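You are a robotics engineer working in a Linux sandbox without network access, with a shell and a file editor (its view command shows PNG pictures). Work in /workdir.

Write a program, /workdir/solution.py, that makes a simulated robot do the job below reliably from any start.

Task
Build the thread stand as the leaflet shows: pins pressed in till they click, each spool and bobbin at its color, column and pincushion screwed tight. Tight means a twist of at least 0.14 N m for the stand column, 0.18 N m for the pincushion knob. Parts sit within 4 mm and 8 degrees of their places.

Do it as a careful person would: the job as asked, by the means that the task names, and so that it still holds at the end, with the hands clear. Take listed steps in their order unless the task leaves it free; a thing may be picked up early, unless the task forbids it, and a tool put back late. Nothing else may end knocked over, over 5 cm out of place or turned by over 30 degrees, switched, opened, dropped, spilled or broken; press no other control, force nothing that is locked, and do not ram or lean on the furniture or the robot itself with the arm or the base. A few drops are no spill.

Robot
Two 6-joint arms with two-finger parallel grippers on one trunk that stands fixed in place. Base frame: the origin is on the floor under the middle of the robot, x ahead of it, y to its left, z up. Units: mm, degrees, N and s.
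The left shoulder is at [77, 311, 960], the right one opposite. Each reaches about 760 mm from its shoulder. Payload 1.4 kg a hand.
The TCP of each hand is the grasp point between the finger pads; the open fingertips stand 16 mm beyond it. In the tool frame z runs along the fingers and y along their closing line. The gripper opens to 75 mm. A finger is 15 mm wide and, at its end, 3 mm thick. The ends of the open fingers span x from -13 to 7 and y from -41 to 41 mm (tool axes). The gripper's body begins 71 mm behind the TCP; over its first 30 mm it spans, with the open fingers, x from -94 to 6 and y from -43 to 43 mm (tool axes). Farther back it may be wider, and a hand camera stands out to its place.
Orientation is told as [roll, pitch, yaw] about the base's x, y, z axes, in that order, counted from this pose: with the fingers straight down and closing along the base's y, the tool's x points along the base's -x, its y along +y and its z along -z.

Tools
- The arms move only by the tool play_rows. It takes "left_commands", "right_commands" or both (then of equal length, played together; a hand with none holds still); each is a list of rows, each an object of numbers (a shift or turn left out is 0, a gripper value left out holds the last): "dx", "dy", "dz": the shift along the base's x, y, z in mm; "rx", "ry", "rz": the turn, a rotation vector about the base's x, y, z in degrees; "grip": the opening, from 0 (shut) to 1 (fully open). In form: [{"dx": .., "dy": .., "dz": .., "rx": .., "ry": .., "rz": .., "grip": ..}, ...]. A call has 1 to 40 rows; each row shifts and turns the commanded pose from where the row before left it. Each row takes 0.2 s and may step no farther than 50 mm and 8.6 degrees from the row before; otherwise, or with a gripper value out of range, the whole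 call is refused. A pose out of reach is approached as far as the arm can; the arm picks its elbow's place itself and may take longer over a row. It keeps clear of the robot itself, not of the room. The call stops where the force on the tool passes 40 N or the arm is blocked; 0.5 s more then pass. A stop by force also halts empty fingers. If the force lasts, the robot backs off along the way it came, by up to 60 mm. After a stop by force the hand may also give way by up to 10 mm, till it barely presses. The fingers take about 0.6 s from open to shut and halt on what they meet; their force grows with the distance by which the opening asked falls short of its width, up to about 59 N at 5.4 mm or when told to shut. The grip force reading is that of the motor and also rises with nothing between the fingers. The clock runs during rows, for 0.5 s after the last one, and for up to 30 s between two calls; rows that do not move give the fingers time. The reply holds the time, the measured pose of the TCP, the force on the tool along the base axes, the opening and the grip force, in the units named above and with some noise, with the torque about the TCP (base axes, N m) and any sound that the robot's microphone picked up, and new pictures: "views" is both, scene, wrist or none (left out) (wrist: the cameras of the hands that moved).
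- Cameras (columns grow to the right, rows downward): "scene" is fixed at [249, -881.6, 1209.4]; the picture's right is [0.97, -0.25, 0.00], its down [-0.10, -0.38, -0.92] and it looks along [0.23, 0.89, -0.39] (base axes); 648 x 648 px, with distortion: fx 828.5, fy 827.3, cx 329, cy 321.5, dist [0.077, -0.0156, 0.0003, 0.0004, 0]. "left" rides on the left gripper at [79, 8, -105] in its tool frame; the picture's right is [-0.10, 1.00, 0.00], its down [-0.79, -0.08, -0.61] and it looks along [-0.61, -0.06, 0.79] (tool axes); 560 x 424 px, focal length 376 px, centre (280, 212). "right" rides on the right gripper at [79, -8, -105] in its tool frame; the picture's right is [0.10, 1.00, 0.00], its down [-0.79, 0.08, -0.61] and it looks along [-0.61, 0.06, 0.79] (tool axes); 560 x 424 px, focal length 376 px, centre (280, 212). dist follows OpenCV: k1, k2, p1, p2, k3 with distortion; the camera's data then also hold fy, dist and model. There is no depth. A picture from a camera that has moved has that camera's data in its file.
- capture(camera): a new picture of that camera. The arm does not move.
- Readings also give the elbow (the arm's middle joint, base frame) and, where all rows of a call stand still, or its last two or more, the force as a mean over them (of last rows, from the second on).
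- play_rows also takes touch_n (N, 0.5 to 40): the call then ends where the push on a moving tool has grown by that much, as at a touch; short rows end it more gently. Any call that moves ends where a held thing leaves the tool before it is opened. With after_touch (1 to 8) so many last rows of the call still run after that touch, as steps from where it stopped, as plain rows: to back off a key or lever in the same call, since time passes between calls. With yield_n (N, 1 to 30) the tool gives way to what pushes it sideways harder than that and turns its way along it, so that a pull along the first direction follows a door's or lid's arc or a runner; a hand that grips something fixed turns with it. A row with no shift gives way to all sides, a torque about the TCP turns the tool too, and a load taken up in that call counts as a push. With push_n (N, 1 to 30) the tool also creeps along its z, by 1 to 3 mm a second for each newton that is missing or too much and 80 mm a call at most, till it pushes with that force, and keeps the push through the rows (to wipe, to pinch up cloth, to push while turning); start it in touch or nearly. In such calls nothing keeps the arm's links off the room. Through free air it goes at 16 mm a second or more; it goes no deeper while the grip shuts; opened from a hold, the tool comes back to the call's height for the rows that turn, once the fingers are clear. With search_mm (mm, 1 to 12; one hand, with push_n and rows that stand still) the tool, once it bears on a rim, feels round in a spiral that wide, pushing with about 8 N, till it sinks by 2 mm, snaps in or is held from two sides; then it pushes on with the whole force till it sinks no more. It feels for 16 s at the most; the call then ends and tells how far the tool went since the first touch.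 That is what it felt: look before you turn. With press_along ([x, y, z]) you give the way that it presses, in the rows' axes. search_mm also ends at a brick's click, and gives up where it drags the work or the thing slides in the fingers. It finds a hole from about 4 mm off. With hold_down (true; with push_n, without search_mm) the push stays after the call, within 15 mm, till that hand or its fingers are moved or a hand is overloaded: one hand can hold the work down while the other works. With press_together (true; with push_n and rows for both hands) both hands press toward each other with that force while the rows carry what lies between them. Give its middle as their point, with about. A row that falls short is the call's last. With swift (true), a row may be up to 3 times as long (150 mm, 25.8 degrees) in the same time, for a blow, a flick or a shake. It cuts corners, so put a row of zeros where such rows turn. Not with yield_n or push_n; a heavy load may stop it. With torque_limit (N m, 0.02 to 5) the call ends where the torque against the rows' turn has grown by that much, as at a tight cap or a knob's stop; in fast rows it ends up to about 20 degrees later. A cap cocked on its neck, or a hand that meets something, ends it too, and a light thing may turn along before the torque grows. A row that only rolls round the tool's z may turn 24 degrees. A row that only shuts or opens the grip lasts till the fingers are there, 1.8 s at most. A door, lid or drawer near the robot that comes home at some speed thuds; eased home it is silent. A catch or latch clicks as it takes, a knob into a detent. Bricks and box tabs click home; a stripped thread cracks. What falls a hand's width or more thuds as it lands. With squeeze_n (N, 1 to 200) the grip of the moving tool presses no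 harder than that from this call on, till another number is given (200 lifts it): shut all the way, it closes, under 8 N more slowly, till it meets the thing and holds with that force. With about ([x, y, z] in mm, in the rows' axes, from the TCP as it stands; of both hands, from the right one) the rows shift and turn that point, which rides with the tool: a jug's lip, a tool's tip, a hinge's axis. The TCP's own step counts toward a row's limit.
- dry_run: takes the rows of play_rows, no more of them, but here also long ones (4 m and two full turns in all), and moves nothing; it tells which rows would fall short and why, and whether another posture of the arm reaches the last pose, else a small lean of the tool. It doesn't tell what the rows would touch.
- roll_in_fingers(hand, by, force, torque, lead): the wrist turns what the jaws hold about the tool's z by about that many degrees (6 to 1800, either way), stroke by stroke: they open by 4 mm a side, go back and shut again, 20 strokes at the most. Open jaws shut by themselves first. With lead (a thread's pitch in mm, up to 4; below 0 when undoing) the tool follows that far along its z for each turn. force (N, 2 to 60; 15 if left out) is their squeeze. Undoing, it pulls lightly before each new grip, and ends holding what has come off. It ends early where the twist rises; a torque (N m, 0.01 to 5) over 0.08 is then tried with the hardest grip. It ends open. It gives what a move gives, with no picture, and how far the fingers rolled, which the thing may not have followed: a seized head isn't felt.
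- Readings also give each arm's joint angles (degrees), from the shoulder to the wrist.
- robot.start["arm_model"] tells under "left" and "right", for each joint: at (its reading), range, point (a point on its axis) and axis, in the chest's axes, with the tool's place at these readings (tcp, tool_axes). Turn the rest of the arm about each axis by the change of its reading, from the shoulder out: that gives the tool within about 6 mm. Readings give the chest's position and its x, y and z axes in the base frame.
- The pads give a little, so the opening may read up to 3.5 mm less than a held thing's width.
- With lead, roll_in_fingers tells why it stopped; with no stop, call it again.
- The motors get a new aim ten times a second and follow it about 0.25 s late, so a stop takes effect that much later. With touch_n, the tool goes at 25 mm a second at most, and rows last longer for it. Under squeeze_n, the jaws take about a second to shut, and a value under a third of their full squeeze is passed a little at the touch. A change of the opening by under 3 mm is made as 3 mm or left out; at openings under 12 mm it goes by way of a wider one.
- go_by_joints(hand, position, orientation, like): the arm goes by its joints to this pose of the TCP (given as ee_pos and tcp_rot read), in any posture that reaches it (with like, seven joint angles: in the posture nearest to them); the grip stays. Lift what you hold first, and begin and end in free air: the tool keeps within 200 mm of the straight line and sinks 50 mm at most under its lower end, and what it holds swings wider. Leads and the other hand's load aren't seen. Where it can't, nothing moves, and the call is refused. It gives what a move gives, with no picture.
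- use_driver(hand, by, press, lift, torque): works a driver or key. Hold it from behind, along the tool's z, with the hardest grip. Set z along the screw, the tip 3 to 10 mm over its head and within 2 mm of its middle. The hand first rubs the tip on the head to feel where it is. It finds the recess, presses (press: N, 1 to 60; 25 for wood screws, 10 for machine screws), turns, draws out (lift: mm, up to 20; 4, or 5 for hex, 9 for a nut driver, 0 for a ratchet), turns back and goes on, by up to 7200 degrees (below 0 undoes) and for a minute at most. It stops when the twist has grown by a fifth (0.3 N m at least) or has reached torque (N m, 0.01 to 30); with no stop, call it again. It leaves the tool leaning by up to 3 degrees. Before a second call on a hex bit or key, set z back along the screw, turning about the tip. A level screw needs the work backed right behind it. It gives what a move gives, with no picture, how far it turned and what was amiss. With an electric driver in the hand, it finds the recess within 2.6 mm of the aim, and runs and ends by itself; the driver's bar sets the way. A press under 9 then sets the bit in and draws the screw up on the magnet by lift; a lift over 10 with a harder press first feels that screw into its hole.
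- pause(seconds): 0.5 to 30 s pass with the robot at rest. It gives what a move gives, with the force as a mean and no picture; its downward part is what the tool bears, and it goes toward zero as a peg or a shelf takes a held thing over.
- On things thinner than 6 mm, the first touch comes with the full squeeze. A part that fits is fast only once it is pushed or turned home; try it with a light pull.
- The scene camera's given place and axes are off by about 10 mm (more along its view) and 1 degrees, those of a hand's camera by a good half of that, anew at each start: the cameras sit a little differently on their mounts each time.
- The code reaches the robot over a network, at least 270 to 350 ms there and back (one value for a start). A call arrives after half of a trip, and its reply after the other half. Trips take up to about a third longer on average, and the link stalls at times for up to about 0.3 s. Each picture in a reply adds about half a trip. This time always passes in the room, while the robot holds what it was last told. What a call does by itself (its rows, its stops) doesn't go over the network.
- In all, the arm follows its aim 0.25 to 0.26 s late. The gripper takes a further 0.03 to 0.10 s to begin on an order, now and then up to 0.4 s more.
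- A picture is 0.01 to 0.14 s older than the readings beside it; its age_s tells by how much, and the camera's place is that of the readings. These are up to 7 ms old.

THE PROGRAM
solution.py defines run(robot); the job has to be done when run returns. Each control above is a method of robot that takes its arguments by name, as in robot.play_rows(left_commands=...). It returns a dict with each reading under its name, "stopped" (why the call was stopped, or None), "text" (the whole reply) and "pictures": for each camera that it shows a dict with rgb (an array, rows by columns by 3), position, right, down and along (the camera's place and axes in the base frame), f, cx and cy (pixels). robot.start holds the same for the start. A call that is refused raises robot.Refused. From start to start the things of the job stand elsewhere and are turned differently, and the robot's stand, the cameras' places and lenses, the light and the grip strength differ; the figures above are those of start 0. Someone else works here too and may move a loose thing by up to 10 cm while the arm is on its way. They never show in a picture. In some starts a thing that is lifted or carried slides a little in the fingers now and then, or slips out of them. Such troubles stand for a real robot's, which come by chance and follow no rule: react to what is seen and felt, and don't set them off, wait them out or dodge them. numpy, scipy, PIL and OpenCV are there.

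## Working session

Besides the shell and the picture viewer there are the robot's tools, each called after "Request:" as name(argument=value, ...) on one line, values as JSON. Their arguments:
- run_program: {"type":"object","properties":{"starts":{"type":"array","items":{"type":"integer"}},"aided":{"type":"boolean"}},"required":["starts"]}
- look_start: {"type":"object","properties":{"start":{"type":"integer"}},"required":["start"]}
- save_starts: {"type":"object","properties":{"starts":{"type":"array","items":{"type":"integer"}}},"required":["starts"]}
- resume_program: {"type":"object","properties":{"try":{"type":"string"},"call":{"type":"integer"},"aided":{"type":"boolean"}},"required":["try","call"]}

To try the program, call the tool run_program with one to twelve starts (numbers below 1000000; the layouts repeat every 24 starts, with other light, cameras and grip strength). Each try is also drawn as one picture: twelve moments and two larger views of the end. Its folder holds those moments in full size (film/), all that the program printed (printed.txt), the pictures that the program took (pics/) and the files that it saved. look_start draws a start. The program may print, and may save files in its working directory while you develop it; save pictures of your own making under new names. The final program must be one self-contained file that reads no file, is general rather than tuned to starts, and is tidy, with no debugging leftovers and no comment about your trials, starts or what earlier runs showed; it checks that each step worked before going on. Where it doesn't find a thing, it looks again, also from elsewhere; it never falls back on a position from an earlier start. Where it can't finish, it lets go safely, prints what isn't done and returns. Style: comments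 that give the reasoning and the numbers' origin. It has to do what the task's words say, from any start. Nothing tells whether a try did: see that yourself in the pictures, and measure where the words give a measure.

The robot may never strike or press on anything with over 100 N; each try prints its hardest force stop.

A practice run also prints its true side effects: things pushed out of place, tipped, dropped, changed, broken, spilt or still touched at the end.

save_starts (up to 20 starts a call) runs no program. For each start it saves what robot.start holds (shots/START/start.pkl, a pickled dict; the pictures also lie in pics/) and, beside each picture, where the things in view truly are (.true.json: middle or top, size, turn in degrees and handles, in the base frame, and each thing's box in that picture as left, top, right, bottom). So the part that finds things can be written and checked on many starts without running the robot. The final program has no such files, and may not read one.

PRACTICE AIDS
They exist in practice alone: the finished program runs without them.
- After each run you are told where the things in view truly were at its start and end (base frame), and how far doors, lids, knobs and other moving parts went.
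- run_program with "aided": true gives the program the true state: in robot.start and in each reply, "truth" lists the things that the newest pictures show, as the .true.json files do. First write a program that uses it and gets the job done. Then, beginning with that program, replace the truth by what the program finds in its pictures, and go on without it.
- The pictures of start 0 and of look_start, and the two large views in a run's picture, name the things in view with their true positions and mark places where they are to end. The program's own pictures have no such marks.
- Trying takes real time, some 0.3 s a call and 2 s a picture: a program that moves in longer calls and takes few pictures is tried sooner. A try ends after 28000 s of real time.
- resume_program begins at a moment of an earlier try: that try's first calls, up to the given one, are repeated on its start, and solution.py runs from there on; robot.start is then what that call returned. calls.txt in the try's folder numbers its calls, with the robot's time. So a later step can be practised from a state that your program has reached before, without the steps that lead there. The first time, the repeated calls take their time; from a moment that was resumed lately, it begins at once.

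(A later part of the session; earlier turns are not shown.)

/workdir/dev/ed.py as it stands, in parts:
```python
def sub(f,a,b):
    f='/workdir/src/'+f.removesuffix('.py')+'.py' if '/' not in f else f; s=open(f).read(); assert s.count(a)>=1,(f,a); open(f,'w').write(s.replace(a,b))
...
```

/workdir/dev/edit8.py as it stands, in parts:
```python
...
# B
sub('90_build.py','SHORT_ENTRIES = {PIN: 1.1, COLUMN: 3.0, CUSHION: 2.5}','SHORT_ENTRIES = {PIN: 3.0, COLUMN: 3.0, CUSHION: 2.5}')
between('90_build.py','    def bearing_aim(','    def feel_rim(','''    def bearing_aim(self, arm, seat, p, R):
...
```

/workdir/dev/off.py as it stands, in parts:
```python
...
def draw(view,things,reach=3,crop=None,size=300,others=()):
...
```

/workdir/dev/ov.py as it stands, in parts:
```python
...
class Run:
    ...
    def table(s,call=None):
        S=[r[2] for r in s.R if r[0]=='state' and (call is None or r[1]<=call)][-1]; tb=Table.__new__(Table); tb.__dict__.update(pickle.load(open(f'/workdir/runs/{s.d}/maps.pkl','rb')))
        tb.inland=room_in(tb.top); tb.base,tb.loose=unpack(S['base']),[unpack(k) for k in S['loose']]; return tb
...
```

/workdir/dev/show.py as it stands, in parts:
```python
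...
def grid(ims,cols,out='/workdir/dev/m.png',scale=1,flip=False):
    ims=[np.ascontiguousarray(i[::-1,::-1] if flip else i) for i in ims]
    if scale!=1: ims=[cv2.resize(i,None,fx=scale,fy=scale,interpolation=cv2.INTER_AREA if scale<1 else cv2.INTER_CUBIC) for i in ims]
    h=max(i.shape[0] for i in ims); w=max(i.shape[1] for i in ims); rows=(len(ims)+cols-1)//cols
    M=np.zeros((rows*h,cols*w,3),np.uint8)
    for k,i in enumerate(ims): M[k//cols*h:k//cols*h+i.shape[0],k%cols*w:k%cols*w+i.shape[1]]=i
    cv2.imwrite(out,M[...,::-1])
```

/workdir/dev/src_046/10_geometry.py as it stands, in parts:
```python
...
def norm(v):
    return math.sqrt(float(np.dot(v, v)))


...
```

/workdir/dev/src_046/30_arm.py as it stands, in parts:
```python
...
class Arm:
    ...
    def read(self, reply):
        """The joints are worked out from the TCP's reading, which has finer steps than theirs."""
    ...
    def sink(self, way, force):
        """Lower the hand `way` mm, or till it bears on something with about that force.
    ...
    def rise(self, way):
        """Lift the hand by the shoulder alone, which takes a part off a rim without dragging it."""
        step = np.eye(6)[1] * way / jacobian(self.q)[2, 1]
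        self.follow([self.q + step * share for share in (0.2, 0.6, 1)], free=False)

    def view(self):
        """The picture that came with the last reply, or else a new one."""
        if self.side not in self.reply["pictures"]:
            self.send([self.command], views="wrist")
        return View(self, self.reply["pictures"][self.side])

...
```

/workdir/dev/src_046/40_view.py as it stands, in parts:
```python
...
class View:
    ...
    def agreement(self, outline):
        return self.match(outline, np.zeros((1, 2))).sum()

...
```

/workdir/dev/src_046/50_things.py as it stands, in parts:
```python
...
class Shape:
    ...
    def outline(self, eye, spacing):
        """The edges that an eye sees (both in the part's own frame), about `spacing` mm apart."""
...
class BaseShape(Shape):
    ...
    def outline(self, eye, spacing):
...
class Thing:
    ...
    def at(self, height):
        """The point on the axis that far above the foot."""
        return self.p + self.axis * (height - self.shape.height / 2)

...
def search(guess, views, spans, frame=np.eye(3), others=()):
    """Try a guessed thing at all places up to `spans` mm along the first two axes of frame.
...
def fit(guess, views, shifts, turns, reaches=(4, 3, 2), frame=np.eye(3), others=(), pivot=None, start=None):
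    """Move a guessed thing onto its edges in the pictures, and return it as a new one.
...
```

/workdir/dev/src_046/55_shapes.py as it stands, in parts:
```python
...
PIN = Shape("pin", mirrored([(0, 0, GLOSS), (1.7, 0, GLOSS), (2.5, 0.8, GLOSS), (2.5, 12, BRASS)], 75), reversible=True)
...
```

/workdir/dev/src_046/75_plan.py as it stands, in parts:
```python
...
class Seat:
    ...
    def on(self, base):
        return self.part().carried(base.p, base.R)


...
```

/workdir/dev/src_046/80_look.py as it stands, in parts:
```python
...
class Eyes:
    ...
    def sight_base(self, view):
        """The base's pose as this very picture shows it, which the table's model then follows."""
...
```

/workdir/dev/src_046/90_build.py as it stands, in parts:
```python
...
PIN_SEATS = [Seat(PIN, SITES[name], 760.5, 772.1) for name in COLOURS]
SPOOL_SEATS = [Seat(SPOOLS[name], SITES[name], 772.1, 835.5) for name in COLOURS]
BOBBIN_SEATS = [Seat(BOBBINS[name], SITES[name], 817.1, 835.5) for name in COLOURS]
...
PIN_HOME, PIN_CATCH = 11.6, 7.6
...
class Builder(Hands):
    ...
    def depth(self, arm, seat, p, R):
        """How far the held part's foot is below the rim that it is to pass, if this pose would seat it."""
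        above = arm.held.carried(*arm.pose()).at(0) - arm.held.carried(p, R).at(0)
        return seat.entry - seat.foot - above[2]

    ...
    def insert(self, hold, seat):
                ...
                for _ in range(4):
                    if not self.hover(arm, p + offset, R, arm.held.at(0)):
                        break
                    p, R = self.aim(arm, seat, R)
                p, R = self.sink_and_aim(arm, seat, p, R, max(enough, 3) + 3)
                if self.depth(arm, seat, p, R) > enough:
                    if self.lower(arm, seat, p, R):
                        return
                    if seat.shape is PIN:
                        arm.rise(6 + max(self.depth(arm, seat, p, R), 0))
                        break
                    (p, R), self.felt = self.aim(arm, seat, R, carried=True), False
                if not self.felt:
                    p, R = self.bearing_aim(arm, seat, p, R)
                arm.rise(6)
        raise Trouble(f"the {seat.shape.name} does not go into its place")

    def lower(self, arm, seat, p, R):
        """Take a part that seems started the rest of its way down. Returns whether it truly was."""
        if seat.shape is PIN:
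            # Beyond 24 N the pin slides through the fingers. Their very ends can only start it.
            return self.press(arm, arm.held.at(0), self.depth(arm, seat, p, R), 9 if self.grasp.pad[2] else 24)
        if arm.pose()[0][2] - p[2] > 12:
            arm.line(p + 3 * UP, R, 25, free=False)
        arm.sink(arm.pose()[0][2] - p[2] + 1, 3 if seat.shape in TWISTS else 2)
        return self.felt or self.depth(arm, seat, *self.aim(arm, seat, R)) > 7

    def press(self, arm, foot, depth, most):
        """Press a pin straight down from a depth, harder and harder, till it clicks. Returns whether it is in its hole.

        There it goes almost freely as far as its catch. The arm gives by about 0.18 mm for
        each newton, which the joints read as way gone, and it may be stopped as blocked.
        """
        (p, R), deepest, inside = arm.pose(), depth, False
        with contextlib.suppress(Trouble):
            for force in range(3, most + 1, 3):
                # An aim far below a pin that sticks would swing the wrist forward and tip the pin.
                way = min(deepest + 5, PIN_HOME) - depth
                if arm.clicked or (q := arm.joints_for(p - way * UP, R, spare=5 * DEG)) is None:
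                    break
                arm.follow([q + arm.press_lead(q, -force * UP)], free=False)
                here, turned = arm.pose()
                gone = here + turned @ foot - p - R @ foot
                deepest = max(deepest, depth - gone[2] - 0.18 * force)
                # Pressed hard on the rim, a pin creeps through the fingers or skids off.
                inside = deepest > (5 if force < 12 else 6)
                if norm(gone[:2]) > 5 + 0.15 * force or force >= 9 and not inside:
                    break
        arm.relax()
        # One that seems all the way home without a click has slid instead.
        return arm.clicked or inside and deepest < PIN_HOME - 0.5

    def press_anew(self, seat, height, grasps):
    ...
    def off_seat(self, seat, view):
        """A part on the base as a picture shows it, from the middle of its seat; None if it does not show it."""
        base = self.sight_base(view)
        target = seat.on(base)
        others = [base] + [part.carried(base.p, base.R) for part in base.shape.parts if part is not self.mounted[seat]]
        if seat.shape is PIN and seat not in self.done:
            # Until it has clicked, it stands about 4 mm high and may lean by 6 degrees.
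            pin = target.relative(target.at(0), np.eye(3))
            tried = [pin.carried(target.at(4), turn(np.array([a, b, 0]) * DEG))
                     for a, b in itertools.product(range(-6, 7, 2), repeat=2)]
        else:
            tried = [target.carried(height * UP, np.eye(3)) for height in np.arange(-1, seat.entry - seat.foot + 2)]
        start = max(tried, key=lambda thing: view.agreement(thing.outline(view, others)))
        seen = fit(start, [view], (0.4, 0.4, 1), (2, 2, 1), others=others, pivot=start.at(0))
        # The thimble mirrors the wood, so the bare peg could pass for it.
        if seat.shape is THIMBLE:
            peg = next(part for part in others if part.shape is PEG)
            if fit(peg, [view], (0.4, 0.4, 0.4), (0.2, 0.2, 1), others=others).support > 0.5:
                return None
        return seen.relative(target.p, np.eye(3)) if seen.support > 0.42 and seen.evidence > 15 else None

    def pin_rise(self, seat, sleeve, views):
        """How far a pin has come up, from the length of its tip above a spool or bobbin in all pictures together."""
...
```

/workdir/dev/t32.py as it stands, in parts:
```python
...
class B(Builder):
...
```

```bash
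cd /workdir; cat src/30_arm.py
```

```text
# ---------------------------------------------------------------------------
# The arms
# ---------------------------------------------------------------------------

# What lies between an arm's readings and its true pose, with the value that is
# expected and its spread. The task tells of some mm and 2 to 6 degrees in all,
# and of about 5 mm and 0.6 degrees for the camera's mount.
OFFSETS, BACKLASH, SAG = slice(0, 6), slice(6, 12), slice(12, 15)
FOOT_SHIFT, FOOT_TURN, LENS_SHIFT, LENS_TURN = (slice(i, i + 3) for i in (15, 18, 21, 24))
ERROR_MEAN = np.r_[np.zeros(6), np.array([-.15, -.06, -.02, -.04, -.11, -.1, .45, -.5, .2]) * DEG,
                   np.zeros(12)]
ERROR_SPREAD = np.r_[np.array([2, 2, 2, 4, 4, 4] + [.06] * 6 + [.3] * 3) * DEG,
                     [12] * 3, [.7 * DEG] * 3, [6] * 3, [.6 * DEG] * 3]
# A joint sticks till its command leads it by about this much, backward and forward.
FRICTION_LEAD = np.array([[-.45, -1.9, -1.1, -.8, -.8, -.8], [.45, 1.4, .7, .8, .8, .8]]) * DEG
# N mm for each radian that a command leads beyond that, from pressing on the table.
STIFFNESS = np.array([80, 80, 80, 20, 10, 10]) * 1000.0
# How far each joint moves the fingers (mm per radian), roughly.
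LEVERS = np.array([500, 520, 400, 230, 170, 60.0])
# How far (mm) a nudge of each joint may miss: the elbow and the wrist's pitch start with a jerk.
JERKS = np.array([0.25, 0.2, 1.5, 0.6, 0.45, 0.2])
ROW_KEYS = ("dx", "dy", "dz", "rx", "ry", "rz")


def gravity_levers(q):
    """How far out the weight hangs from shoulder, elbow and wrist, about 1 at full reach."""
    fore = q[1] + q[2] - math.pi / 2
    level = math.cos(fore + q[3])
    elbow = FOREARM * math.cos(fore) + FOREARM_RISE * math.sin(fore) + WRIST * level
    wrist = (WRIST + 130 * math.cos(q[4])) * level
    return np.array([(UPPER_ARM * math.sin(q[1]) + elbow) / 400, elbow / 400, wrist / 200])


class Arm:
    """One arm. Poses are true ones, as far as `errors` has been calibrated."""

    def __init__(self, robot, side):
        self.robot, self.side = robot, side
        self.sign = 1 if side == "left" else -1
        self.root = np.array([60.0, 300.0 * self.sign, 960.0])
        self.mount = camera_mount(self.sign)
        self.errors = ERROR_MEAN.copy()
        self.lead, self.effort = FRICTION_LEAD.copy(), np.full((2, 6), 0.85)
        # `held` is the part between the fingers, in the tool frame.
        self.white, self.held, self.clicked = None, None, False
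        self.read(robot.start)
        self.command, self.remainder = self.motors.copy(), np.zeros(6)

    # -- Readings and poses

    def read(self, reply):
        """The joints are worked out from the TCP's reading, which has finer steps than theirs."""
        roll, pitch, yaw = np.array(reply[self.side + "_tcp_rot"]) * DEG
        R = rot_z(yaw) @ rot_y(pitch) @ rot_x(roll) @ FINGERS_DOWN
        self.motors = inverse(self.root, np.array(reply[self.side + "_ee_pos"]), R)
        self.opening = reply[self.side + "_gripper_width"]
        self.reply = reply
        self.clicked |= "snap" in str(reply.get("heard"))

    @property
    def going(self):
        """Which way each motor presses on its link, from -1 to 1."""
        return np.tanh((self.command - self.motors) / (0.15 * DEG))

    @property
    def q(self):
        """The links' angles: they trail the motors by their backlash."""
        return self.motors + self.errors[BACKLASH] * self.going

    def pose_at(self, q, errors=None):
        e = self.errors if errors is None else errors
        true = q + e[OFFSETS]
        true[1:4] += e[SAG] * gravity_levers(true)
        p, R = forward(np.zeros(3), true)
        foot = turn(e[FOOT_TURN])
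        return self.root + e[FOOT_SHIFT] + foot @ p, foot @ R

    def pose(self):
        return self.pose_at(self.q)

    def lens(self, errors=None):
        """The camera's pose in the tool frame."""
        e = self.errors if errors is None else errors
        return self.mount[0] + e[LENS_SHIFT], turn(e[LENS_TURN]) @ self.mount[1]

    def joints_for(self, p, R, spare=0.0):
        """Link angles for a true pose, or None if they pass the planning range by more than `spare`."""
        e = self.errors
        foot = turn(-e[FOOT_TURN])
        q = inverse(np.zeros(3), foot @ (p - self.root - e[FOOT_SHIFT]), foot @ R)
        if q is None:
            return None
        q[1:4] -= e[SAG] * gravity_levers(q)
        q -= e[OFFSETS]
        return q if (q > JOINT_LOW - spare).all() and (q < JOINT_HIGH + spare).all() else None

    # -- Moves

    def send(self, commands, **options):
        """Play joint commands as rows, split where a row would pass 50 mm or 8.6 degrees.

        The robot rounds a row to 0.1 mm, which would add up to millimetres in the course of
        the job. So rows are sent rounded, and the remainder is carried over to the next.
        """
        rows, last = [], self.command
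        p, R = forward(self.root, last)
        for command in commands:
            p1, R1 = forward(self.root, command)
            parts = int(max(norm(p1 - p) / 45, norm(turn_of(R1 @ R.T)) / (7.8 * DEG))) + 1
            for part in range(1, parts + 1):
                between = last + (command - last) * part / parts
                p1, R1 = forward(self.root, between)
                exact = np.r_[p1 - p, turn_of(R1 @ R.T) / DEG] + self.remainder
                step = np.r_[exact[:3].round(1), exact[3:].round(2)]
                self.remainder = exact - step
                rows.append((dict(zip(ROW_KEYS, step.tolist())), between))
                p, R = p1, R1
            last = command
        for first in range(0, len(rows), 40):
            chunk = rows[first:first + 40]
            self.read(self.robot.play_rows(**{self.side + "_commands": [r for r, _ in chunk]}, **options))
            self.command = chunk[-1][1]
            if why := self.stopped():
                self.take_hold()
                raise Trouble(f"the {self.side} arm was stopped: {why}")

    def stopped(self):
        """Why the robot no longer follows the command, if it does not."""
        short = [value for key, value in self.reply.items() if "out of reach" in key]
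        # It drops a command that leads the hand by about 150 mm or 20 degrees.
        (p, R), (p1, R1) = forward(self.root, self.motors), forward(self.root, self.command)
        strained = norm(p1 - p) > 135 or norm(turn_of(R1 @ R.T)) > 18 * DEG
        return self.reply["stopped"] or next(iter(short), strained and "it can press no harder")

    def take_hold(self):
        """After a stop the commanded pose is unknown, so it is set anew where the arm is."""
        self.command = self.motors
        self.read(self.robot.go_by_joints(hand=self.side, position=self.reply[self.side + "_ee_pos"],
                                          orientation=self.reply[self.side + "_tcp_rot"]))

    def follow(self, goals, slack=0.6, free=True, **options):
        """Pass through link angles, a row each, with every joint led by its friction.

        A joint that is within `slack` mm of its goal is left standing. In free air
        the lead that each joint ends with is kept for the next move.
        """
        at, command, commands = self.q, self.command, []
        going, moved = np.zeros(6), np.zeros(6)
        for goal in goals:
            off = goal - at
            moving = (abs(off) * LEVERS > slack) | (off * going > 0)
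            moved = np.where(moving & (off * going < 0), 0, moved) + off * moving
            going = np.where(moving, np.sign(off), going)
            at = np.where(moving, goal, at)
            lead = np.where(going > 0, self.lead[1], self.lead[0]) - self.errors[BACKLASH] * going
            command = np.where(moving, goal + lead, command)
            commands.append(command)
        self.send(commands + [command], **options)
        if free:
            lead = self.command - self.motors
            for j in np.flatnonzero(abs(moved) > 0.5 * DEG):
                k = int(going[j] > 0)
                self.lead[k, j] += 0.4 * np.clip(lead[j] - self.lead[k, j], -0.6 * DEG, 0.6 * DEG)

    def line(self, p, R, speed, **options):
        """Go straight to a pose."""
        here, turned = self.pose()
        swung = turn_of(R @ turned.T)
        shares = np.linspace(0, 1, int(norm(p - here) / 15 + norm(swung) / 0.15) + 2)[1:]
        goals = [self.joints_for(here + (p - here) * s, turn(swung * s) @ turned, spare=4 * DEG) for s in shares]
        if any(goal is None for goal in goals):
            raise Trouble(f"the {self.side} arm cannot go straight there")
        self.follow(paced([self.q] + goals, speed), **options)

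    def press_lead(self, q, force):
        """How far the command has to lead for the hand to press with a force."""
        return jacobian(q)[:3].T @ force / STIFFNESS

    def relax(self):
        """Stop pressing: bring the command back within the joints' friction."""
        middle = self.lead.mean(0)
        lead = np.clip(self.command - self.motors, *(middle + 0.6 * (self.lead - middle)))
        self.send([(self.command + self.motors + lead) / 2, self.motors + lead])

    def sink(self, way, force):
        """Lower the hand `way` mm, or till it bears on something with about that force.

        The shoulder does it alone, since it starts with hardly a jerk. Its friction may be
        a degree more than was learnt, so it gets up to three more shoves to break loose,
        and one more once it has moved.
        """
        lever = -jacobian(self.q)[2, 1]
        goal, most = self.pose()[0][2] - way, force * lever / STIFFNESS[1]
        lead, shoves = self.lead[1, 1], 3
        for _ in range(14):
            height, command = self.pose()[0][2], self.command.copy()
            if height < goal + 0.7:
                return
            step = min((height - goal) / lever, most)
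            command[1] = self.motors[1] + lead + step
            self.send([command - [0, step * share, 0, 0, 0, 0] for share in (0.7, 0.35, 0, 0)])
            if height - self.pose()[0][2] > 0.6:
                shoves = min(shoves, 1)
            elif lead - self.lead[1, 1] + step > most - 0.2 * DEG and (shoves := shoves - 1) < 0:
                return
            else:
                lead += 0.4 * DEG

    def rise(self, way):
        """Lift the hand by the shoulder alone, which takes a part off a rim without dragging it."""
        step = np.eye(6)[1] * way / jacobian(self.q)[2, 1]
        self.follow([self.q + step * share for share in (0.2, 0.6, 1)], free=False)

    def view(self):
        """The picture that came with the last reply, or else a new one."""
        if self.side not in self.reply["pictures"]:
            self.send([self.command], views="wrist")
        return View(self, self.reply["pictures"][self.side])

    def grip(self, opening, **options):
        row = {"grip": float(np.clip(opening / FULL_OPENING, 0, 1))}
        self.read(self.robot.play_rows(**{self.side + "_commands": [row]}, **options))

    def settle(self, p, R, within, point, loose=None, tries=8):
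        """Nudge the joints till a point of the hand (tool frame) is that near its place.

        Joints break loose with a jerk, so as few as will do are moved; each nudge starts
        gently and grows only while its joint stays stuck. A lean of 4 degrees, a spin of 8
        and a miss of 6 mm along the direction `loose` each count as one millimetre.
        """
        weights = np.diag([1, 1, 1, 14, 14, 7.0])
        if loose is not None:
            weights[:3, :3] -= 5 / 6 * np.outer(loose, loose)
        middle, half = self.lead.mean(0), np.ptp(self.lead, axis=0) / 2
        self.effort += 0.2 * (0.85 - self.effort) * (tries > 0)
        for attempt in range(tries + 1):
            q, (here, turned) = self.q, self.pose()
            miss = weights @ np.r_[p + R @ point - here - turned @ point, turn_of(R @ turned.T)]
            if (off := max(norm(miss[:3]), norm(miss[3:]))) < within or attempt == tries:
                return off
            slopes = jacobian(q)
            slopes[:3] += np.cross(slopes[3:].T, turned @ point).T
            step = sparse_step(weights @ slopes, miss)
            needed, side = step != 0, ((step > 0).astype(int), np.arange(6))
            way = np.where(needed, np.sign(step), np.sign(self.command - self.motors - middle))
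            command = q + middle + way * (half * np.where(needed, self.effort[side], 0.4) - self.errors[BACKLASH])
            self.send([command + 0.8 * step] * 2)
            share = (self.q - q) / np.where(needed, step, 1)
            change = np.where(share < 0.35, 0.15, -0.12 * np.clip(share - 1.2, 0, 3))
            self.effort[side] = np.clip(self.effort[side] + needed * change, 0.2, 1.8)


def sparse_step(slopes, miss):
    """The turn of up to four joints that is likely to leave least of a miss."""
    options = []
    for joints in (list(chosen) for count in range(1, 5) for chosen in itertools.combinations(range(6), count)):
        # A joint goes about a third more or less than it is asked to.
        rows = np.vstack([slopes[:, joints], np.diag(np.linalg.norm(slopes[:, joints], axis=0) / 3)])
        wanted, step = np.r_[miss, np.zeros(len(joints))], np.zeros(6)
        step[joints] = np.linalg.lstsq(rows, wanted, rcond=None)[0]
        options.append((norm(rows @ step[joints] - wanted) ** 2 + norm(JERKS[joints]) ** 2, step))
    return min(options, key=lambda option: option[0])[1]


def paced(corners, speed):
    """Rows along a line of joint angles, at up to `speed` mm a second, easing in and out."""
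    corners = np.array(corners)
    poses = [forward(np.zeros(3), q) for q in corners]
    # A turn counts as the way of a point 250 mm off its axis.
    ways = [max(norm(b[0] - a[0]), 250 * norm(turn_of(b[1] @ a[1].T)), 200 * abs(step).max(), 1e-6)
            for a, b, step in zip(poses, poses[1:], np.diff(corners, axis=0))]
    along = np.r_[0, np.cumsum(ways)]
    row = 0.2 * speed
    count = 1
    while True:
        ease = np.minimum(0.35 * np.arange(1, count + 1), 0.12 * np.arange(count, 0, -1) ** 1.5)
        steps = np.minimum(row, ease * max(row, 20))
        if steps.sum() >= along[-1]:
            break
        count += 1
    marks = np.cumsum(steps) * along[-1] / steps.sum()
    return list(np.array([np.interp(marks, along, joint) for joint in corners.T]).T)
```

```bash
cd /workdir/runs; grep -B22 -A32 "Trouble: the pin is not in" 046_start168/out.txt | cut -c1-170; echo; grep -B12 -A14 "Trouble: the fingers did not" 046_start191/out.txt | cut -c1-170
```

```text
 568 c185 p63   refit 1 d [ 4.2 -0.1 -0.6] s0.71 e57
 568 c185 p63   refit 4 d [ 2.  -0.2  0. ] s0.66 e210
 573 c188 p63   settle 0.9 in 2
 574 c189 p63   close 3.6 58.7
 577 c190 p64   held d [-2.4  0.  -0.7] turn [-0. -0.  0.] s0.88 e39  w 4.0
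 580 c191 p65   base [437.3  22.  761.7] d [-0.7 -0.4  0.2] yaw-0.1 s0.81 e165
 580 c191 p65   held d [-2.3  0.1 -0.7] turn [-0.3 -0.   0.2] s0.80 e35  w 4.0
 580 c191 p65   base [437.3  22.  761.7] d [-0.  -0.   0.2] yaw-0.0 s0.81 e166
 582 c192 p65 STOP stopped in row 4 (right hand): the held thing left the tool; the commanded pose is now the measured one
 584 c193 p65 ! send the right arm was stopped: stopped in row 4 (right hand): the held thing left the tool; the commanded pose is now the measured one
 584 c193 p65 ! insert the right arm was stopped: stopped in row 4 (right hand): the held thing left the tool; the commanded pose is now the measured one
 588 c196 p66   base [436.6  20.5 761.2] d [-0.7 -1.5 -0.3] yaw-0.0 s0.74 e158
 588 c196 p66 height pin None
 593 c197 p67   base [438.   21.6 762.1] d [1.4 1.1 0.6] yaw+0.2 s0.73 e207
 593 c197 p67 height pin None
 598 c198 p68   base [437.5  22.3 762.6] d [-0.5  0.6  1.1] yaw-0.3 s0.76 e159
 598 c198 p68 height pin None
 601 c199 p69   base [437.   22.4 761.6] d [-0.5  0.2  0.1] yaw+0.2 s0.79 e183
 601 c199 p69 height pin None
 612 c201 p70   base [437.8  22.7 761.8] d [0.8 0.3 0.3] yaw-0.1 s0.81 e249
 612 c201 p70 ! check the pin is not in its place
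 612 c201 p70 ! advance the pin is not in its place
Trouble: the pin is not in its place
 612 c201 p70 ===== pin
 626 c204 p72 inspect pin [449.1 -34.2 774. ] -> None cpu1
 652 c210 p78 inspect pin [ 605.7 -222.9  755.5] -> None cpu1
 659 c212 p80 inspect pin [ 594.3 -218.3  761.3] -> None cpu1
 666 c214 p82 inspect pin [ 600.6 -236.5  798.2] -> None cpu1
 691 c220 p88 inspect pin [ 564.  -326.5  758.4] -> None cpu1
 697 c222 p90 inspect pin [ 589.8 -272.7  798.8] -> None cpu1
 719 c228 p96 inspect pin [ 565.8 -319.5  758.2] -> None cpu1
 727 c230 p98 inspect pin [498.  -64.  801.4] -> None cpu1
 735 c232 p100 inspect pin [ 580.5 -312.2  798.1] -> None cpu1
 762 c238 p106 inspect pin [412.9  -4.3 774.8] -> None cpu1
 771 c240 p108 inspect pin [ 568.7 -342.   797.9] -> None cpu1
 796 c246 p114 inspect pin [ 569.8 -320.4  753.6] -> None cpu1
 807 c248 p116 inspect pin [488.8  -4.1 773.6] -> None cpu1
 849 c256 p122 inspect pin [ 599.5 -217.3  760.7] -> None cpu1
 856 c258 p124 inspect pin [ 575.  -327.1  757.7] -> None cpu1
 906 c270 p134 inspect pin [ 567.7 -317.7  758.1] -> None cpu1
 913 c272 p136 inspect pin [ 599.2 -217.8  757.7] -> None cpu1
 922 c274 p138 inspect pin [436.7 -86.3 750.8] -> pin [435.6 -88.2 751.8] t90 s0.78 e114 cpu1
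 922 c274 p138 route  right lean-90 d14 az8 c0.7 -> right lean-90 d14 az60 c0.7 [ 442.  -435.   752.5] t90 REST gap 7.0 cpu6
 933 c276 p139   refit 1 d [-1.9 -0.3 -0.3] s0.87 e72
 933 c276 p139   refit 3 d [-1.6 -0.2 -0.6] s0.81 e186
 935 c277 p140   refit 1 d [ 1.2  0.7 -0.1] s0.80 e64
 935 c277 p140   refit 4 d [ 1.3  0.7 -0.4] s0.80 e248
 938 c279 p140   settle 0.8 in 1
 945 c283 p140   sink 10.0: [-2.3 -1.7 -5.6] in 4 F [ 0.3 -0.1  4.3]
 947 c284 p140   close 3.6 59.2
 949 c285 p141   held d [0.1 0.  0.1] turn [-0.   0.   0.1] s0.68 e10  w 3.6
 953 c286 p142   held d [ 0.1 -0.1  0.1] turn [-0.  0.  0.] s0.78 e11  w 3.6
 957 c288 p142   sink 5.7: [-0.4  0.8 -5.5] in 1 F [-2.1  0.2  0.3]
 962 c291 p143 put pin [ 441.5 -433.6  751.2] t90 s0.00 e0
 962 c291 p143 ===== pin

1610 c726 p226   base [367.7  39.2 761.8] d [-0.2  0.2  0.3] yaw-0.3 s0.70 e552
1610 c726 p226   base [367.7  39.1 761.9] d [-0.  -0.1  0.4] yaw-0.0 s0.70 e551
1610 c726 p226 height green bobbin s0.63 t2 0.3
1610 c726 p226   base [367.8  38.5 762. ] d [ 0.1 -0.5  0.5] yaw-0.1 s0.68 e462
1610 c726 p226   base [367.8  38.5 762.1] d [-0.  -0.   0.6] yaw+0.0 s0.68 e463
1610 c726 p226 height green bobbin s0.69 t1 -0.1
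1610 c726 p226 pin rise 2 cpu3
1630 c728 p227   base [366.8  38.5 762.1] d [-1.   0.   0.6] yaw+0.1 s0.70 e502
1633 c729 p227   settle 0.8 in 0
1636 c731 p227 ! close the fingers did not close on the pin
1636 c731 p227 ! press_anew the fingers did not close on the pin
1636 c731 p227 ! audit the fingers did not close on the pin
Trouble: the fingers did not close on the pin
1640 c734 p228 =====
1668 c740 p232   base [367.8  38.3 761.1] d [ 1.  -0.2 -0.4] yaw+0.2 s0.65 e505
1668 c740 p232 height red spool s0.62 t0 -1.4
1668 c740 p232 checked red spool -1.4 looks 0
1668 c740 p232   base [367.8  38.3 761.1] d [ 0.  -0.  -0.4] yaw+0.0 s0.65 e506
1668 c740 p232 height yellow spool s0.59 t0 -0.9
1668 c740 p232 checked yellow spool -0.9 looks 0
1668 c740 p232   base [367.8  38.3 761.1] d [-0.   0.  -0.4] yaw+0.0 s0.66 e508
1668 c740 p232 height green spool s0.50 t1 0.2
1668 c740 p232 checked green spool 0.2 looks 0
1668 c740 p232   base [367.8  38.3 761.1] d [-0.   0.  -0.4] yaw-0.0 s0.65 e505
1668 c740 p232 height blue spool s0.58 t0 -0.9
1668 c740 p232 checked blue spool -0.9 looks 0
1668 c740 p232   base [367.8  38.3 761.1] d [-0.  -0.  -0.4] yaw+0.0 s0.66 e507
--
1668 c740 p232   base [367.2  38.9 761.8] d [-1.1 -0.4  0.3] yaw-0.2 s0.66 e499
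1668 c740 p232   base [367.2  38.8 761.8] d [-0.  -0.   0.3] yaw-0.0 s0.66 e499
1668 c740 p232 height green bobbin s0.44 t5 -1.0
1668 c740 p232   base [368.   38.9 761.6] d [0.8 0.1 0.1] yaw-0.1 s0.65 e447
1668 c740 p232   base [367.9  38.9 761.7] d [-0.1 -0.   0.2] yaw+0.0 s0.65 e447
1668 c740 p232 height green bobbin s0.65 t0 3.7
1668 c740 p232 pin rise 4 cpu4
1690 c742 p233   base [367.   38.3 762. ] d [-0.9 -0.6  0.5] yaw+0.4 s0.65 e519
1694 c744 p233   settle 1.4 in 1
1697 c746 p233 ! close the fingers did not close on the pin
1697 c746 p233 ! press_anew the fingers did not close on the pin
1697 c746 p233 ! audit the fingers did not close on the pin
Trouble: the fingers did not close on the pin
1702 c749 p234 =====
1729 c755 p238   base [367.9  38.4 761.1] d [ 0.9  0.1 -0.4] yaw-0.2 s0.65 e521
1729 c755 p238 height red spool s0.65 t0 -1.3
1729 c755 p238 checked red spool -1.3 looks 0
1729 c755 p238   base [367.9  38.4 761.1] d [-0.   0.  -0.4] yaw-0.0 s0.65 e522
1729 c755 p238 height yellow spool s0.57 t0 -0.8
1729 c755 p238 checked yellow spool -0.8 looks 0
1729 c755 p238   base [367.9  38.4 761.1] d [-0.   0.  -0.4] yaw-0.0 s0.65 e522
1729 c755 p238 height green spool s0.54 t1 1.1
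1729 c755 p238 checked green spool 1.1 looks 0
1729 c755 p238   base [367.9  38.4 761.1] d [ 0.  -0.  -0.4] yaw+0.0 s0.65 e522
1729 c755 p238 height blue spool s0.59 t0 -0.9
1729 c755 p238 checked blue spool -0.9 looks 0
1729 c755 p238   base [367.9  38.4 761.1] d [-0.   0.  -0.4] yaw-0.0 s0.66 e524
```

```bash
cd /workdir/runs; grep -B22 -A22 "Trouble: the purple" 046_start176/out.txt | cut -c1-170; echo; grep -A4 "press False" 046_start178/out.txt | cut -c1-150; grep -h "pin rise\|pressed" 046_*/out.txt | awk '{printf "%s ", $6} END{print ""}'
```

```text
1121 c474 p157   held d [-0.8 -0.1 -1.6] turn [ 0.1  0.1 -0. ] s0.51 e113  w 25.9
1121 c474 p157   base [371.5  15.8 761.2] d [-0.2  0.5 -0.3] yaw-0.2 s0.56 e69
1121 c474 p157   depth 9.1 bel 826.2 true 825.0 t2
1131 c479 p157   sink 3.4: [-0.1 -0.5 -1.7] in 4 F [-0.4  1.5  9. ]
1132 c480 p158   held d [-0.8 -0.1 -1.4] turn [ 0.1  0.1 -0. ] s0.38 e73  w 25.9
1132 c480 p158   base [371.   16.4 761.3] d [-0.5  0.6 -0.2] yaw+0.9 s0.55 e88
1132 c480 p158   lowered True 62.7 bel 772.4 true 772.0 t0
1132 c480 p158 inserted blue spool
1139 c483 p159   base [370.7  16.7 762.3] d [-0.3  0.3  0.8] yaw+0.6 s0.71 e98
1139 c483 p159 height blue spool s0.77 t0 0.4
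1139 c483 p159 checked blue spool 0.4 looks 0
1139 c483 p159 ===== purple spool
1149 c485 p161 inspect purple spool [555.8 247.3 764. ] -> purple spool [555.4 246.4 764.7] t90 s0.76 e313 cpu1
1149 c485 p161 route  left lean-48 d7 az2 c0.0 -> left lean-48 d7 az91 c0.1 [442.  348.  780.5] t0 REST gap 7.0 cpu2
1156 c487 p162   refit 1 d [-0.9  0.2 -0.4] s0.60 e170
1156 c487 p162   refit 3 d [-0.9  0.2 -0.4] s0.66 e463
1158 c488 p163   refit 1 d [-0.5 -0.1 -0.4] s0.57 e161
1158 c488 p163   refit 4 d [-0.2 -0.  -0.4] s0.63 e618
1161 c490 p163   settle 1.6 in 1
1163 c491 p163   close 25.9 15.5
1166 c492 p164 ! sight_held the purple spool does not show between the fingers
1166 c492 p164 ! advance the purple spool does not show between the fingers
Trouble: the purple spool does not show between the fingers
1166 c492 p164 ===== purple spool
1173 c493 p165   held d [ 2.5  0.3 -1.3] turn [ -0.5 -18.9  -0.6] s0.31 e69 SLID w 25.6
1173 c493 p165 ! put the left arm cannot go straight there
1173 c493 p165 ! advance the left arm cannot go straight there
Trouble: the left arm cannot go straight there
1173 c493 p165 ===== purple spool
1178 c494 p166   held d [ 0.9 -0.   0.5] turn [0.1 4.6 0.1] s0.34 e74  w 25.6
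1188 c499 p166   sink 9.7: [ 0.5  0.5 -0.5] in 4 F [-4.1 -2.1 12.3]
1194 c502 p167 put purple spool [369.7 504.9 771.1] t89 s0.00 e0
1200 c504 p169 inspect purple spool [369.7 504.9 771.1] -> purple spool [374.3 505.4 765.2] t90 s0.65 e252 cpu1
1200 c504 p169 route  left lean-42 d7 az45 c0.0 -> left lean-42 d7 az-62 c0.2 [451.  459.  772.5] t0 REST gap 7.0 cpu3
1209 c506 p170   refit 1 d [-2.5 -2.9  1. ] s0.68 e184
1209 c506 p170   refit 3 d [-2.2 -2.5  0.8] s0.63 e421
1211 c507 p171   refit 1 d [-0.9 -0.5 -0.4] s0.76 e191
1211 c507 p171   refit 4 d [-0.7 -0.3 -0.4] s0.73 e669
1215 c509 p171   settle 0.6 in 1
1217 c510 p171   close 26.2 15.8
1219 c511 p172   held d [ 0.4  0.  -0.3] turn [-0.3  0.2 -0.3] s0.74 e141  w 26.2
1225 c512 p173   held d [ 1.4 -0.2  0.7] turn [0.1 3.2 0.1] s0.78 e123  w 26.1
1234 c517 p173   sink 5.6: [-2.9  3.3 -1.5] in 4 F [-1.1 -1.4  6.1]
1238 c520 p174 put purple spool [447.9 463.2 772.5] t0 s0.00 e0
1238 c520 p174 ===== purple spool

 801 c359 p93 press False False 4 F [1.4 0.9 4.7]
 801 c359 p93   lowered False 1.4 bel 770.3 true 772.0 t2
 804 c361 p94   held d [-0.4  0.  -0.1] turn [-0.4  0.   0.2] s0.90 e40  w 4.0
 804 c361 p94   base [367.9  83.7 761.7] d [1.4 0.8 0.2] yaw+0.1 s0.63 e68
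 806 c362 p94   settle 1.3 in 0
--
1106 c539 p135 press False False 4 F [-3.2 -3.   1.3]
1106 c539 p135   lowered False 2.8 
1108 c541 p136   held d [-1.2  0.2 -0.5] turn [-0. -0.  0.] s0.88 e34  w 3.7
1108 c541 p136   base [367.6  84.1 762.9] d [ 1.1 -0.   1.4] yaw+0.0 s0.76 e168
1110 c542 p136   settle 0.7 in 0
-1 0 -1 -1 -1 0 0 -1 -1 -1 0 0 -1 -2 -1 -1 -1 0 -1 -2 0 -1 -1 -1 -1 -1 -1 -1 -1 -1 0 -1 -1 -1 -1 -1 -1 0 -1 0 -2 -1 0 -1 -1 -1 -1 0 -1 -2 0 0 0 -1 0 -1 0 0 -1 0 1 0 -1 -1 -1 0 -1 -1 -1 -1 0 0 0 -1 -1 -1 0 -1 -1 -1 0 -1 0 -1 -1 -1 -1 -1 -1 -1 0 0 2 0 0 4 0 0 1 -1 -1 0 0 1 -1 -1 
```

```bash
cd /workdir/dev; cat t31.py | head -20; cat > e1.py <<'EOF'
from ed import *
f='90_build.py'
sub(f,'''        start = max(tried, key=lambda thing: view.agreement(thing.outline(view, others)))
        seen = fit(start, [view], (0.4, 0.4, 1), (2, 2, 1), others=others, pivot=start.at(0))
''','''        starts = [max(tried, key=lambda thing: view.agreement(thing.outline(view, others)))]
        if seat in SPOOL_SEATS + BOBBIN_SEATS:
            # A pin can lean by 3 degrees in its catch, and takes what sits on it along.
            starts.append(search(target, [view], (3.5, 3.5), others=others))
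        seen = max((fit(start, [view], (0.4, 0.4, 1), (2, 2, 1), others=others, pivot=start.at(0)) for start in starts),
                   key=lambda thing: thing.support)
''')
EOF
cat ed.py; python e1.py
cat > t38.py <<'EOF'
from t32 import *
import re
for d in sys.argv[1:]:
    r=Run(d); L=open(f'/workdir/runs/{r.d}/out.txt').read()
    for m in re.finditer(r' c(\d+) p(\d+) =====\n',L):
        b=B(r.table(int(m.group(1)))); V=[r.view(int(m.group(2))+k) for k in range(1,5)]
        for w in V: w.arm.held=None
        o=[]
        for s,x in zip(PIN_SEATS,BOBBIN_SEATS):
            if x not in b.mounted: continue
            hs=[]
            for w in V:
                try: t=b.off_seat(x,w)
                except Trouble: t=None
                hs.append('  -' if t is None else '%3.0f'%t.p[2]+("'" if norm(t.p[:2])>2 else ''))
            o.append('%s r%2d'%(''.join(hs),b.pin_rise(s,x,V)))
        print(d[:3],d[9:],' |'.join(o),flush=True)
EOF
(python t38.py 046_start191 046_start149 046_start176 046_start168 046_start170 > a.txt &  python t38.py 046_start174 046_start178 046_start179 046_start183 046_start190 > b.txt; wait); cat a.txt b.txt
```

```text
from ov import *
def audit_views(r):
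    # the views after the last '=====' without a name
    lines=open(f'/workdir/runs/{r.d}/out.txt').read().split('\n')
    L=[l for l in lines if l.endswith('=====')]
    if not L: return []
    n=int(L[0].split()[2][1:]); return [k for k in range(n+1,n+5) if k in r.V]
if __name__=='__main__':
    ims=[]
    for d in sys.argv[1:]:
        r=Run(d); tb=r.table()
        for n in audit_views(r):
            w=r.view(n); ims.append(draw(w,[],crop=(at_height(tb.base.p,830),95),size=450)[::-1,::-1].copy())
    grid(ims,4)
def sub(f,a,b):
    f='/workdir/src/'+f.removesuffix('.py')+'.py' if '/' not in f else f; s=open(f).read(); assert s.count(a)>=1,(f,a); open(f,'w').write(s.replace(a,b))
def between(f,a,b,new):
    f='/workdir/src/'+f.removesuffix('.py')+'.py' if '/' not in f else f; s=open(f).read(); i=s.index(a); j=s.index(b,i) if b else len(s); open(f,'w').write(s[:i]+new+s[j:])
046 191  -0  0 -1  1 r 0 |  0  0 -0  1 r 0 |  1  -  0 -0 r 2 |  1  0  1  1 r-1 |  1 -0  1  0 r-1
046 191   2  0 -1 -0 r 0 | -0  1  0 -0 r 0 |  1'  0'  0'  4 r 0 |  1  0  1  1 r-1 |  1'  1'  0  0' r-1
046 191  -0  0 -1 -0 r 0 | -0  0 -0 -0 r 0 |  1'  0'  0'  2 r 0 |  1 -0  1  1 r-1 |  0  0'  1  0' r-1
046 191   0  0 -2  - r 0 |  - -0  1 -0 r 0 | -1 -0  0  0 r 1 |  0  0 -0  1 r-1 |  2  1'  1  0 r-1
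046 149  -0  0  1  1 r-2 |  -  0  1  0 r 0 | -0  -  1  0 r-1 | -1 -0  1  0 r-1 |  0  0  0  1 r-1
046 149   0  1 -1  0 r 0 |  1 -0  1 -0 r 0 | -0 -0  - -0 r 0 |  1'  -  1  - r-2 |  - -1 -1 -1 r-1
046 176   1  0  - -0 r-1 | -0 -0 -0 -0 r-1 |  - -0  0  0 r 0 |  0 -0  0  1 r-1 | -1  1  1  1 r 0
046 176  -1  0  - -0 r-1 |  - -0 -1  0 r-1 |  - -0 -0  0 r 0 |  0 -0  1  1 r-1 |  0 -0 -0  0 r-2
046 168   0  0  0  0 r 0 |  0  0  1  0 r 0 |  0  0  0 -0 r-1 |  0 -0  - -0 r-2 |  0'  -  0'  - r-2
046 168  -1  1  0 -1 r-1 | -0  0 -0 -1 r-1 |  0 -1  - -1 r 0 | -0  - -1  - r-1 |  -  - -0  - r-2
046 170   1  0 -0  0 r 0 |  1  1  -  0 r-1 | -1 -0  0 -0 r-1 | -1 -0  1  1 r-1 | -0 -0'  1'  0 r-1
046 170   1  1 -0  - r-1 |  1  0  -  0 r-1 |  -  0 -0  1' r-1 |  - -0  0  1 r-1 |  0 -0  1 -0 r-1
046 174   1 -1  1 -1 r 0 | -0  0  1  0 r-1 |  0 -0  0  0 r 0 |  1  0  0  0 r-1 |  0 -0  1  0 r-1
046 174   -  0  0  0 r-1 |  0  0 -0  1 r-1 |  0 -0  0  1 r 0 |  0 -0  -  0 r-1 | -1  -  0  - r 0
046 178   1  1  0  0 r 0 | -0  0  -  0 r 0 | -0  1 -0 -0 r 0 |  0 -0  1  0 r-1 | -0  0'  1  0 r 0
046 178   0  0  0  0 r-1 |  1  1  -  0 r 0 |  - -0  1 -0 r-1 |  -  0 -0  1 r-1 | -0 -0  0  1' r 0
046 179  -1 -0  0  0 r 1 | -0  0  0  0 r 0 |  1  1  0  1 r-1 |  -  0  0  1 r-1 | -0  1'  -  0 r-1
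046 179   0 -0  0  1 r 0 |  1  0  0  1 r-1 |  0  0 -1 -0 r-1 |  0  1  - -0 r-1 |  1'  0  0  - r-1
046 183  -0 -0 -0 -0 r 0 |  0  0  0  1 r 0 |  1 -0  1  1 r 0 |  1  0  0  1 r-1 |  0  0  - -1 r-1
046 183   1  1'  0 -1 r-1 | -0  0 -0  1 r 0 | -0  0 -0  0 r-1 | -0  0  -  0 r-1 |  0 -0  1  - r-1
046 190   0  0 -0  1' r 0 |  1  0  0 -0 r-1 |  0  0  0 -0 r 0 |  0  0  0 -0 r-1 |  1  0  0 -0 r-1
046 190   2  1'  0 -0 r-1 |  1  0  - -0 r-1 |  - -0  0 -0 r-1 |  -  -  0 -0 r-2 | -1 -0 -0  1 r-1
```

```bash
cd /workdir/dev; cat > t39.py <<'EOF'
from t32 import *
r=Run('046_start191'); tb=r.table(); ims=[]
for n in (223,224,225,226,227,228,229,230,231,232,233,234):
    if n not in r.V: continue
    w=r.view(n); c=BOBBIN_SEATS[2].on(tb.base).p if n>300 else np.array([367.8,-18.5,826.])
    ims.append(draw(w,[],crop=(c,25),size=260)[::-1,::-1].copy())
    print(n,[(t['name'][-6:],t['centre'],t['tilt']) for t in w.truth if norm(np.array(t['centre'][:2])-[367,-20])<12])
grid(ims,6)
EOF
python t39.py; sed -n '729,733p;744,748p' ../runs/046_start191/calls.txt | cut -c1-300
```

```text
223 [(' spool', [369.0, -26.0, 794.0], 0), ('bobbin', [369.0, -25.0, 823.0], 0)]
224 [(' spool', [369.0, -26.0, 794.0], 0), ('bobbin', [369.0, -25.0, 823.0], 0)]
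225 [(' spool', [369.0, -26.0, 794.0], 0), ('bobbin', [369.0, -25.0, 823.0], 0)]
226 [(' spool', [369.0, -26.0, 794.0], 0), ('bobbin', [369.0, -25.0, 823.0], 0)]
227 [(' spool', [369.0, -26.0, 794.0], 0), ('bobbin', [369.0, -25.0, 823.0], 0)]
229 [(' spool', [371.0, -25.0, 794.0], 0), ('bobbin', [372.0, -25.0, 823.0], 0)]
230 [(' spool', [371.0, -25.0, 794.0], 0), ('bobbin', [372.0, -25.0, 823.0], 0)]
231 [(' spool', [371.0, -25.0, 794.0], 0), ('bobbin', [372.0, -25.0, 823.0], 0)]
232 [(' spool', [371.0, -25.0, 794.0], 0), ('bobbin', [372.0, -25.0, 823.0], 0)]
233 [(' spool', [371.0, -25.0, 794.0], 0), ('bobbin', [372.0, -25.0, 823.0], 0)]
729 1633.3 s play_rows
730 1634.5 s play_rows
731 1635.7 s play_rows
732 1637.0 s play_rows
733 1638.0 s play_rows
744 1694.4 s play_rows
745 1696.0 s play_rows
746 1697.3 s play_rows
747 1698.5 s play_rows
748 1699.5 s play_rows
```

View /workdir/dev/m.png

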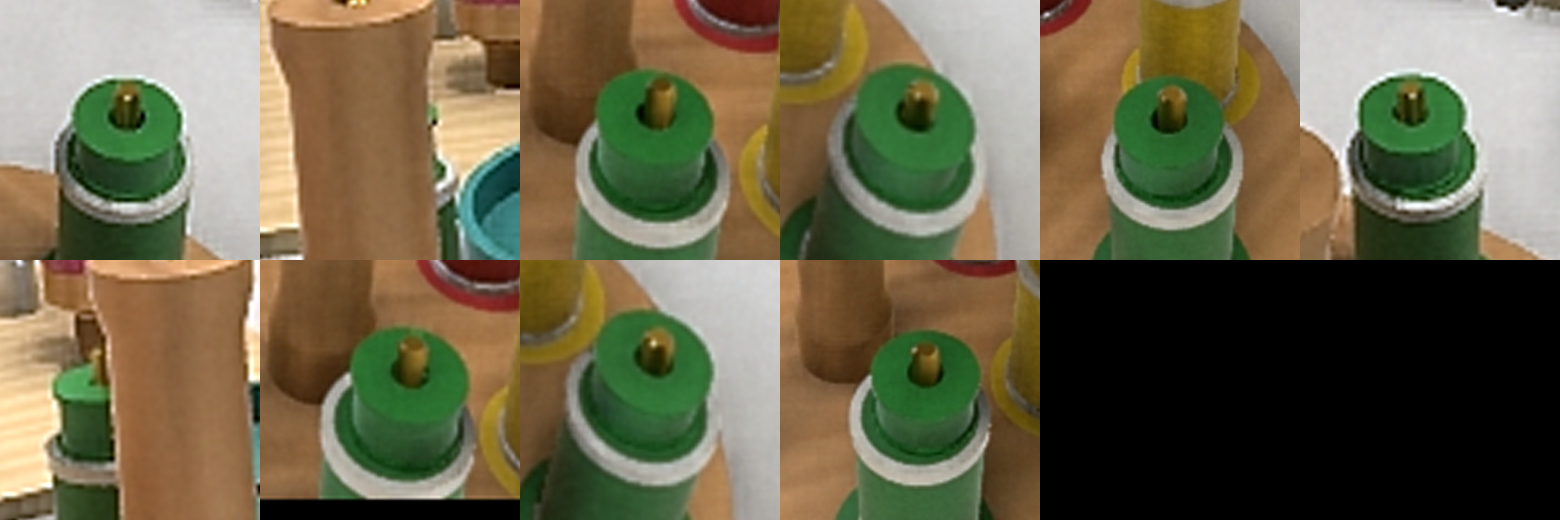

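```bash
cd /workdir/dev; grep -n "class Trouble" -A4 ../src/10_geometry.py; cat y6.py; cat > e2.py <<'EOF'
from ed import *
f='90_build.py'
sub(f,'''                    if seat.shape is PIN:
                        arm.rise(6 + max(self.depth(arm, seat, p, R), 0))
                        break
''','''                    if seat.shape is PIN:
                        if self.is_wedged(arm, 6 + max(self.depth(arm, seat, p, R), 0)):
                            return
                        break
''')
sub(f,'''    def lower(self, arm, seat, p, R):
''','''    def is_wedged(self, arm, way):
        """Lift a pin that was pressed in vain. If the base comes up with it, it is in its hole after all,
        and is let down again. A picture tells the base's height to about a millimetre."""
        level = self.sight_base(arm.view()).p[2]
        arm.rise(way)
        with contextlib.suppress(Trouble):
            if self.sight_base(arm.view()).p[2] < level + 2.4:
                return False
        arm.sink(way, 3)
        return True

    def lower(self, arm, seat, p, R):
''')
sub(f,'''                deepest = max(deepest, depth - gone[2] - 0.18 * force)
                # Pressed hard on the rim, a pin creeps through the fingers or skids off.
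                inside = deepest > (5 if force < 12 else 6)
''','''                deepest = max(deepest, depth - gone[2] - 0.18 * force)
                # A pin in its hole waits at its catch. One on the rim stays above that, or seems to go
                # right home as it skids off. Under the hardest pushes either creeps through the fingers.
                if force <= 15:
                    inside = (5 if force < 12 else 6) < deepest < PIN_HOME - 0.5
''')
sub(f,'''        # One that seems all the way home without a click has slid instead.
        return arm.clicked or inside and deepest < PIN_HOME - 0.5
''','''        return arm.clicked or inside
''')
EOF
python e2.py; sed -n '/def press(self/,/def press_anew/p' ../src/90_build.py
```

```text
20:class Trouble(Exception):
21-    """A step did not work; the caller may look again and try anew."""
22-
23-
24-def rot_x(a):
@dev
def run(robot):
    b=resumed(robot,'040_start149',437)
    b.build(STEPS[:2])
    def press(self, arm, foot, depth, most):
        """Press a pin straight down from a depth, harder and harder, till it clicks. Returns whether it is in its hole.

        There it goes almost freely as far as its catch. The arm gives by about 0.18 mm for
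        each newton, which the joints read as way gone, and it may be stopped as blocked.
        """
        (p, R), deepest, inside = arm.pose(), depth, False
        with contextlib.suppress(Trouble):
            for force in range(3, most + 1, 3):
                # An aim far below a pin that sticks would swing the wrist forward and tip the pin.
                way = min(deepest + 5, PIN_HOME) - depth
                if arm.clicked or (q := arm.joints_for(p - way * UP, R, spare=5 * DEG)) is None:
                    break
                arm.follow([q + arm.press_lead(q, -force * UP)], free=False)
                here, turned = arm.pose()
                gone = here + turned @ foot - p - R @ foot
                deepest = max(deepest, depth - gone[2] - 0.18 * force)
                # A pin in its hole waits at its catch. One on the rim stays above that, or seems to go
                # right home as it skids off. Under the hardest pushes either creeps through the fingers.
                if force <= 15:
                    inside = (5 if force < 12 else 6) < deepest < PIN_HOME - 0.5
                if norm(gone[:2]) > 5 + 0.15 * force or force >= 9 and not inside:
                    break
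        arm.relax()
        return arm.clicked or inside

    def press_anew(self, seat, height, grasps):
```

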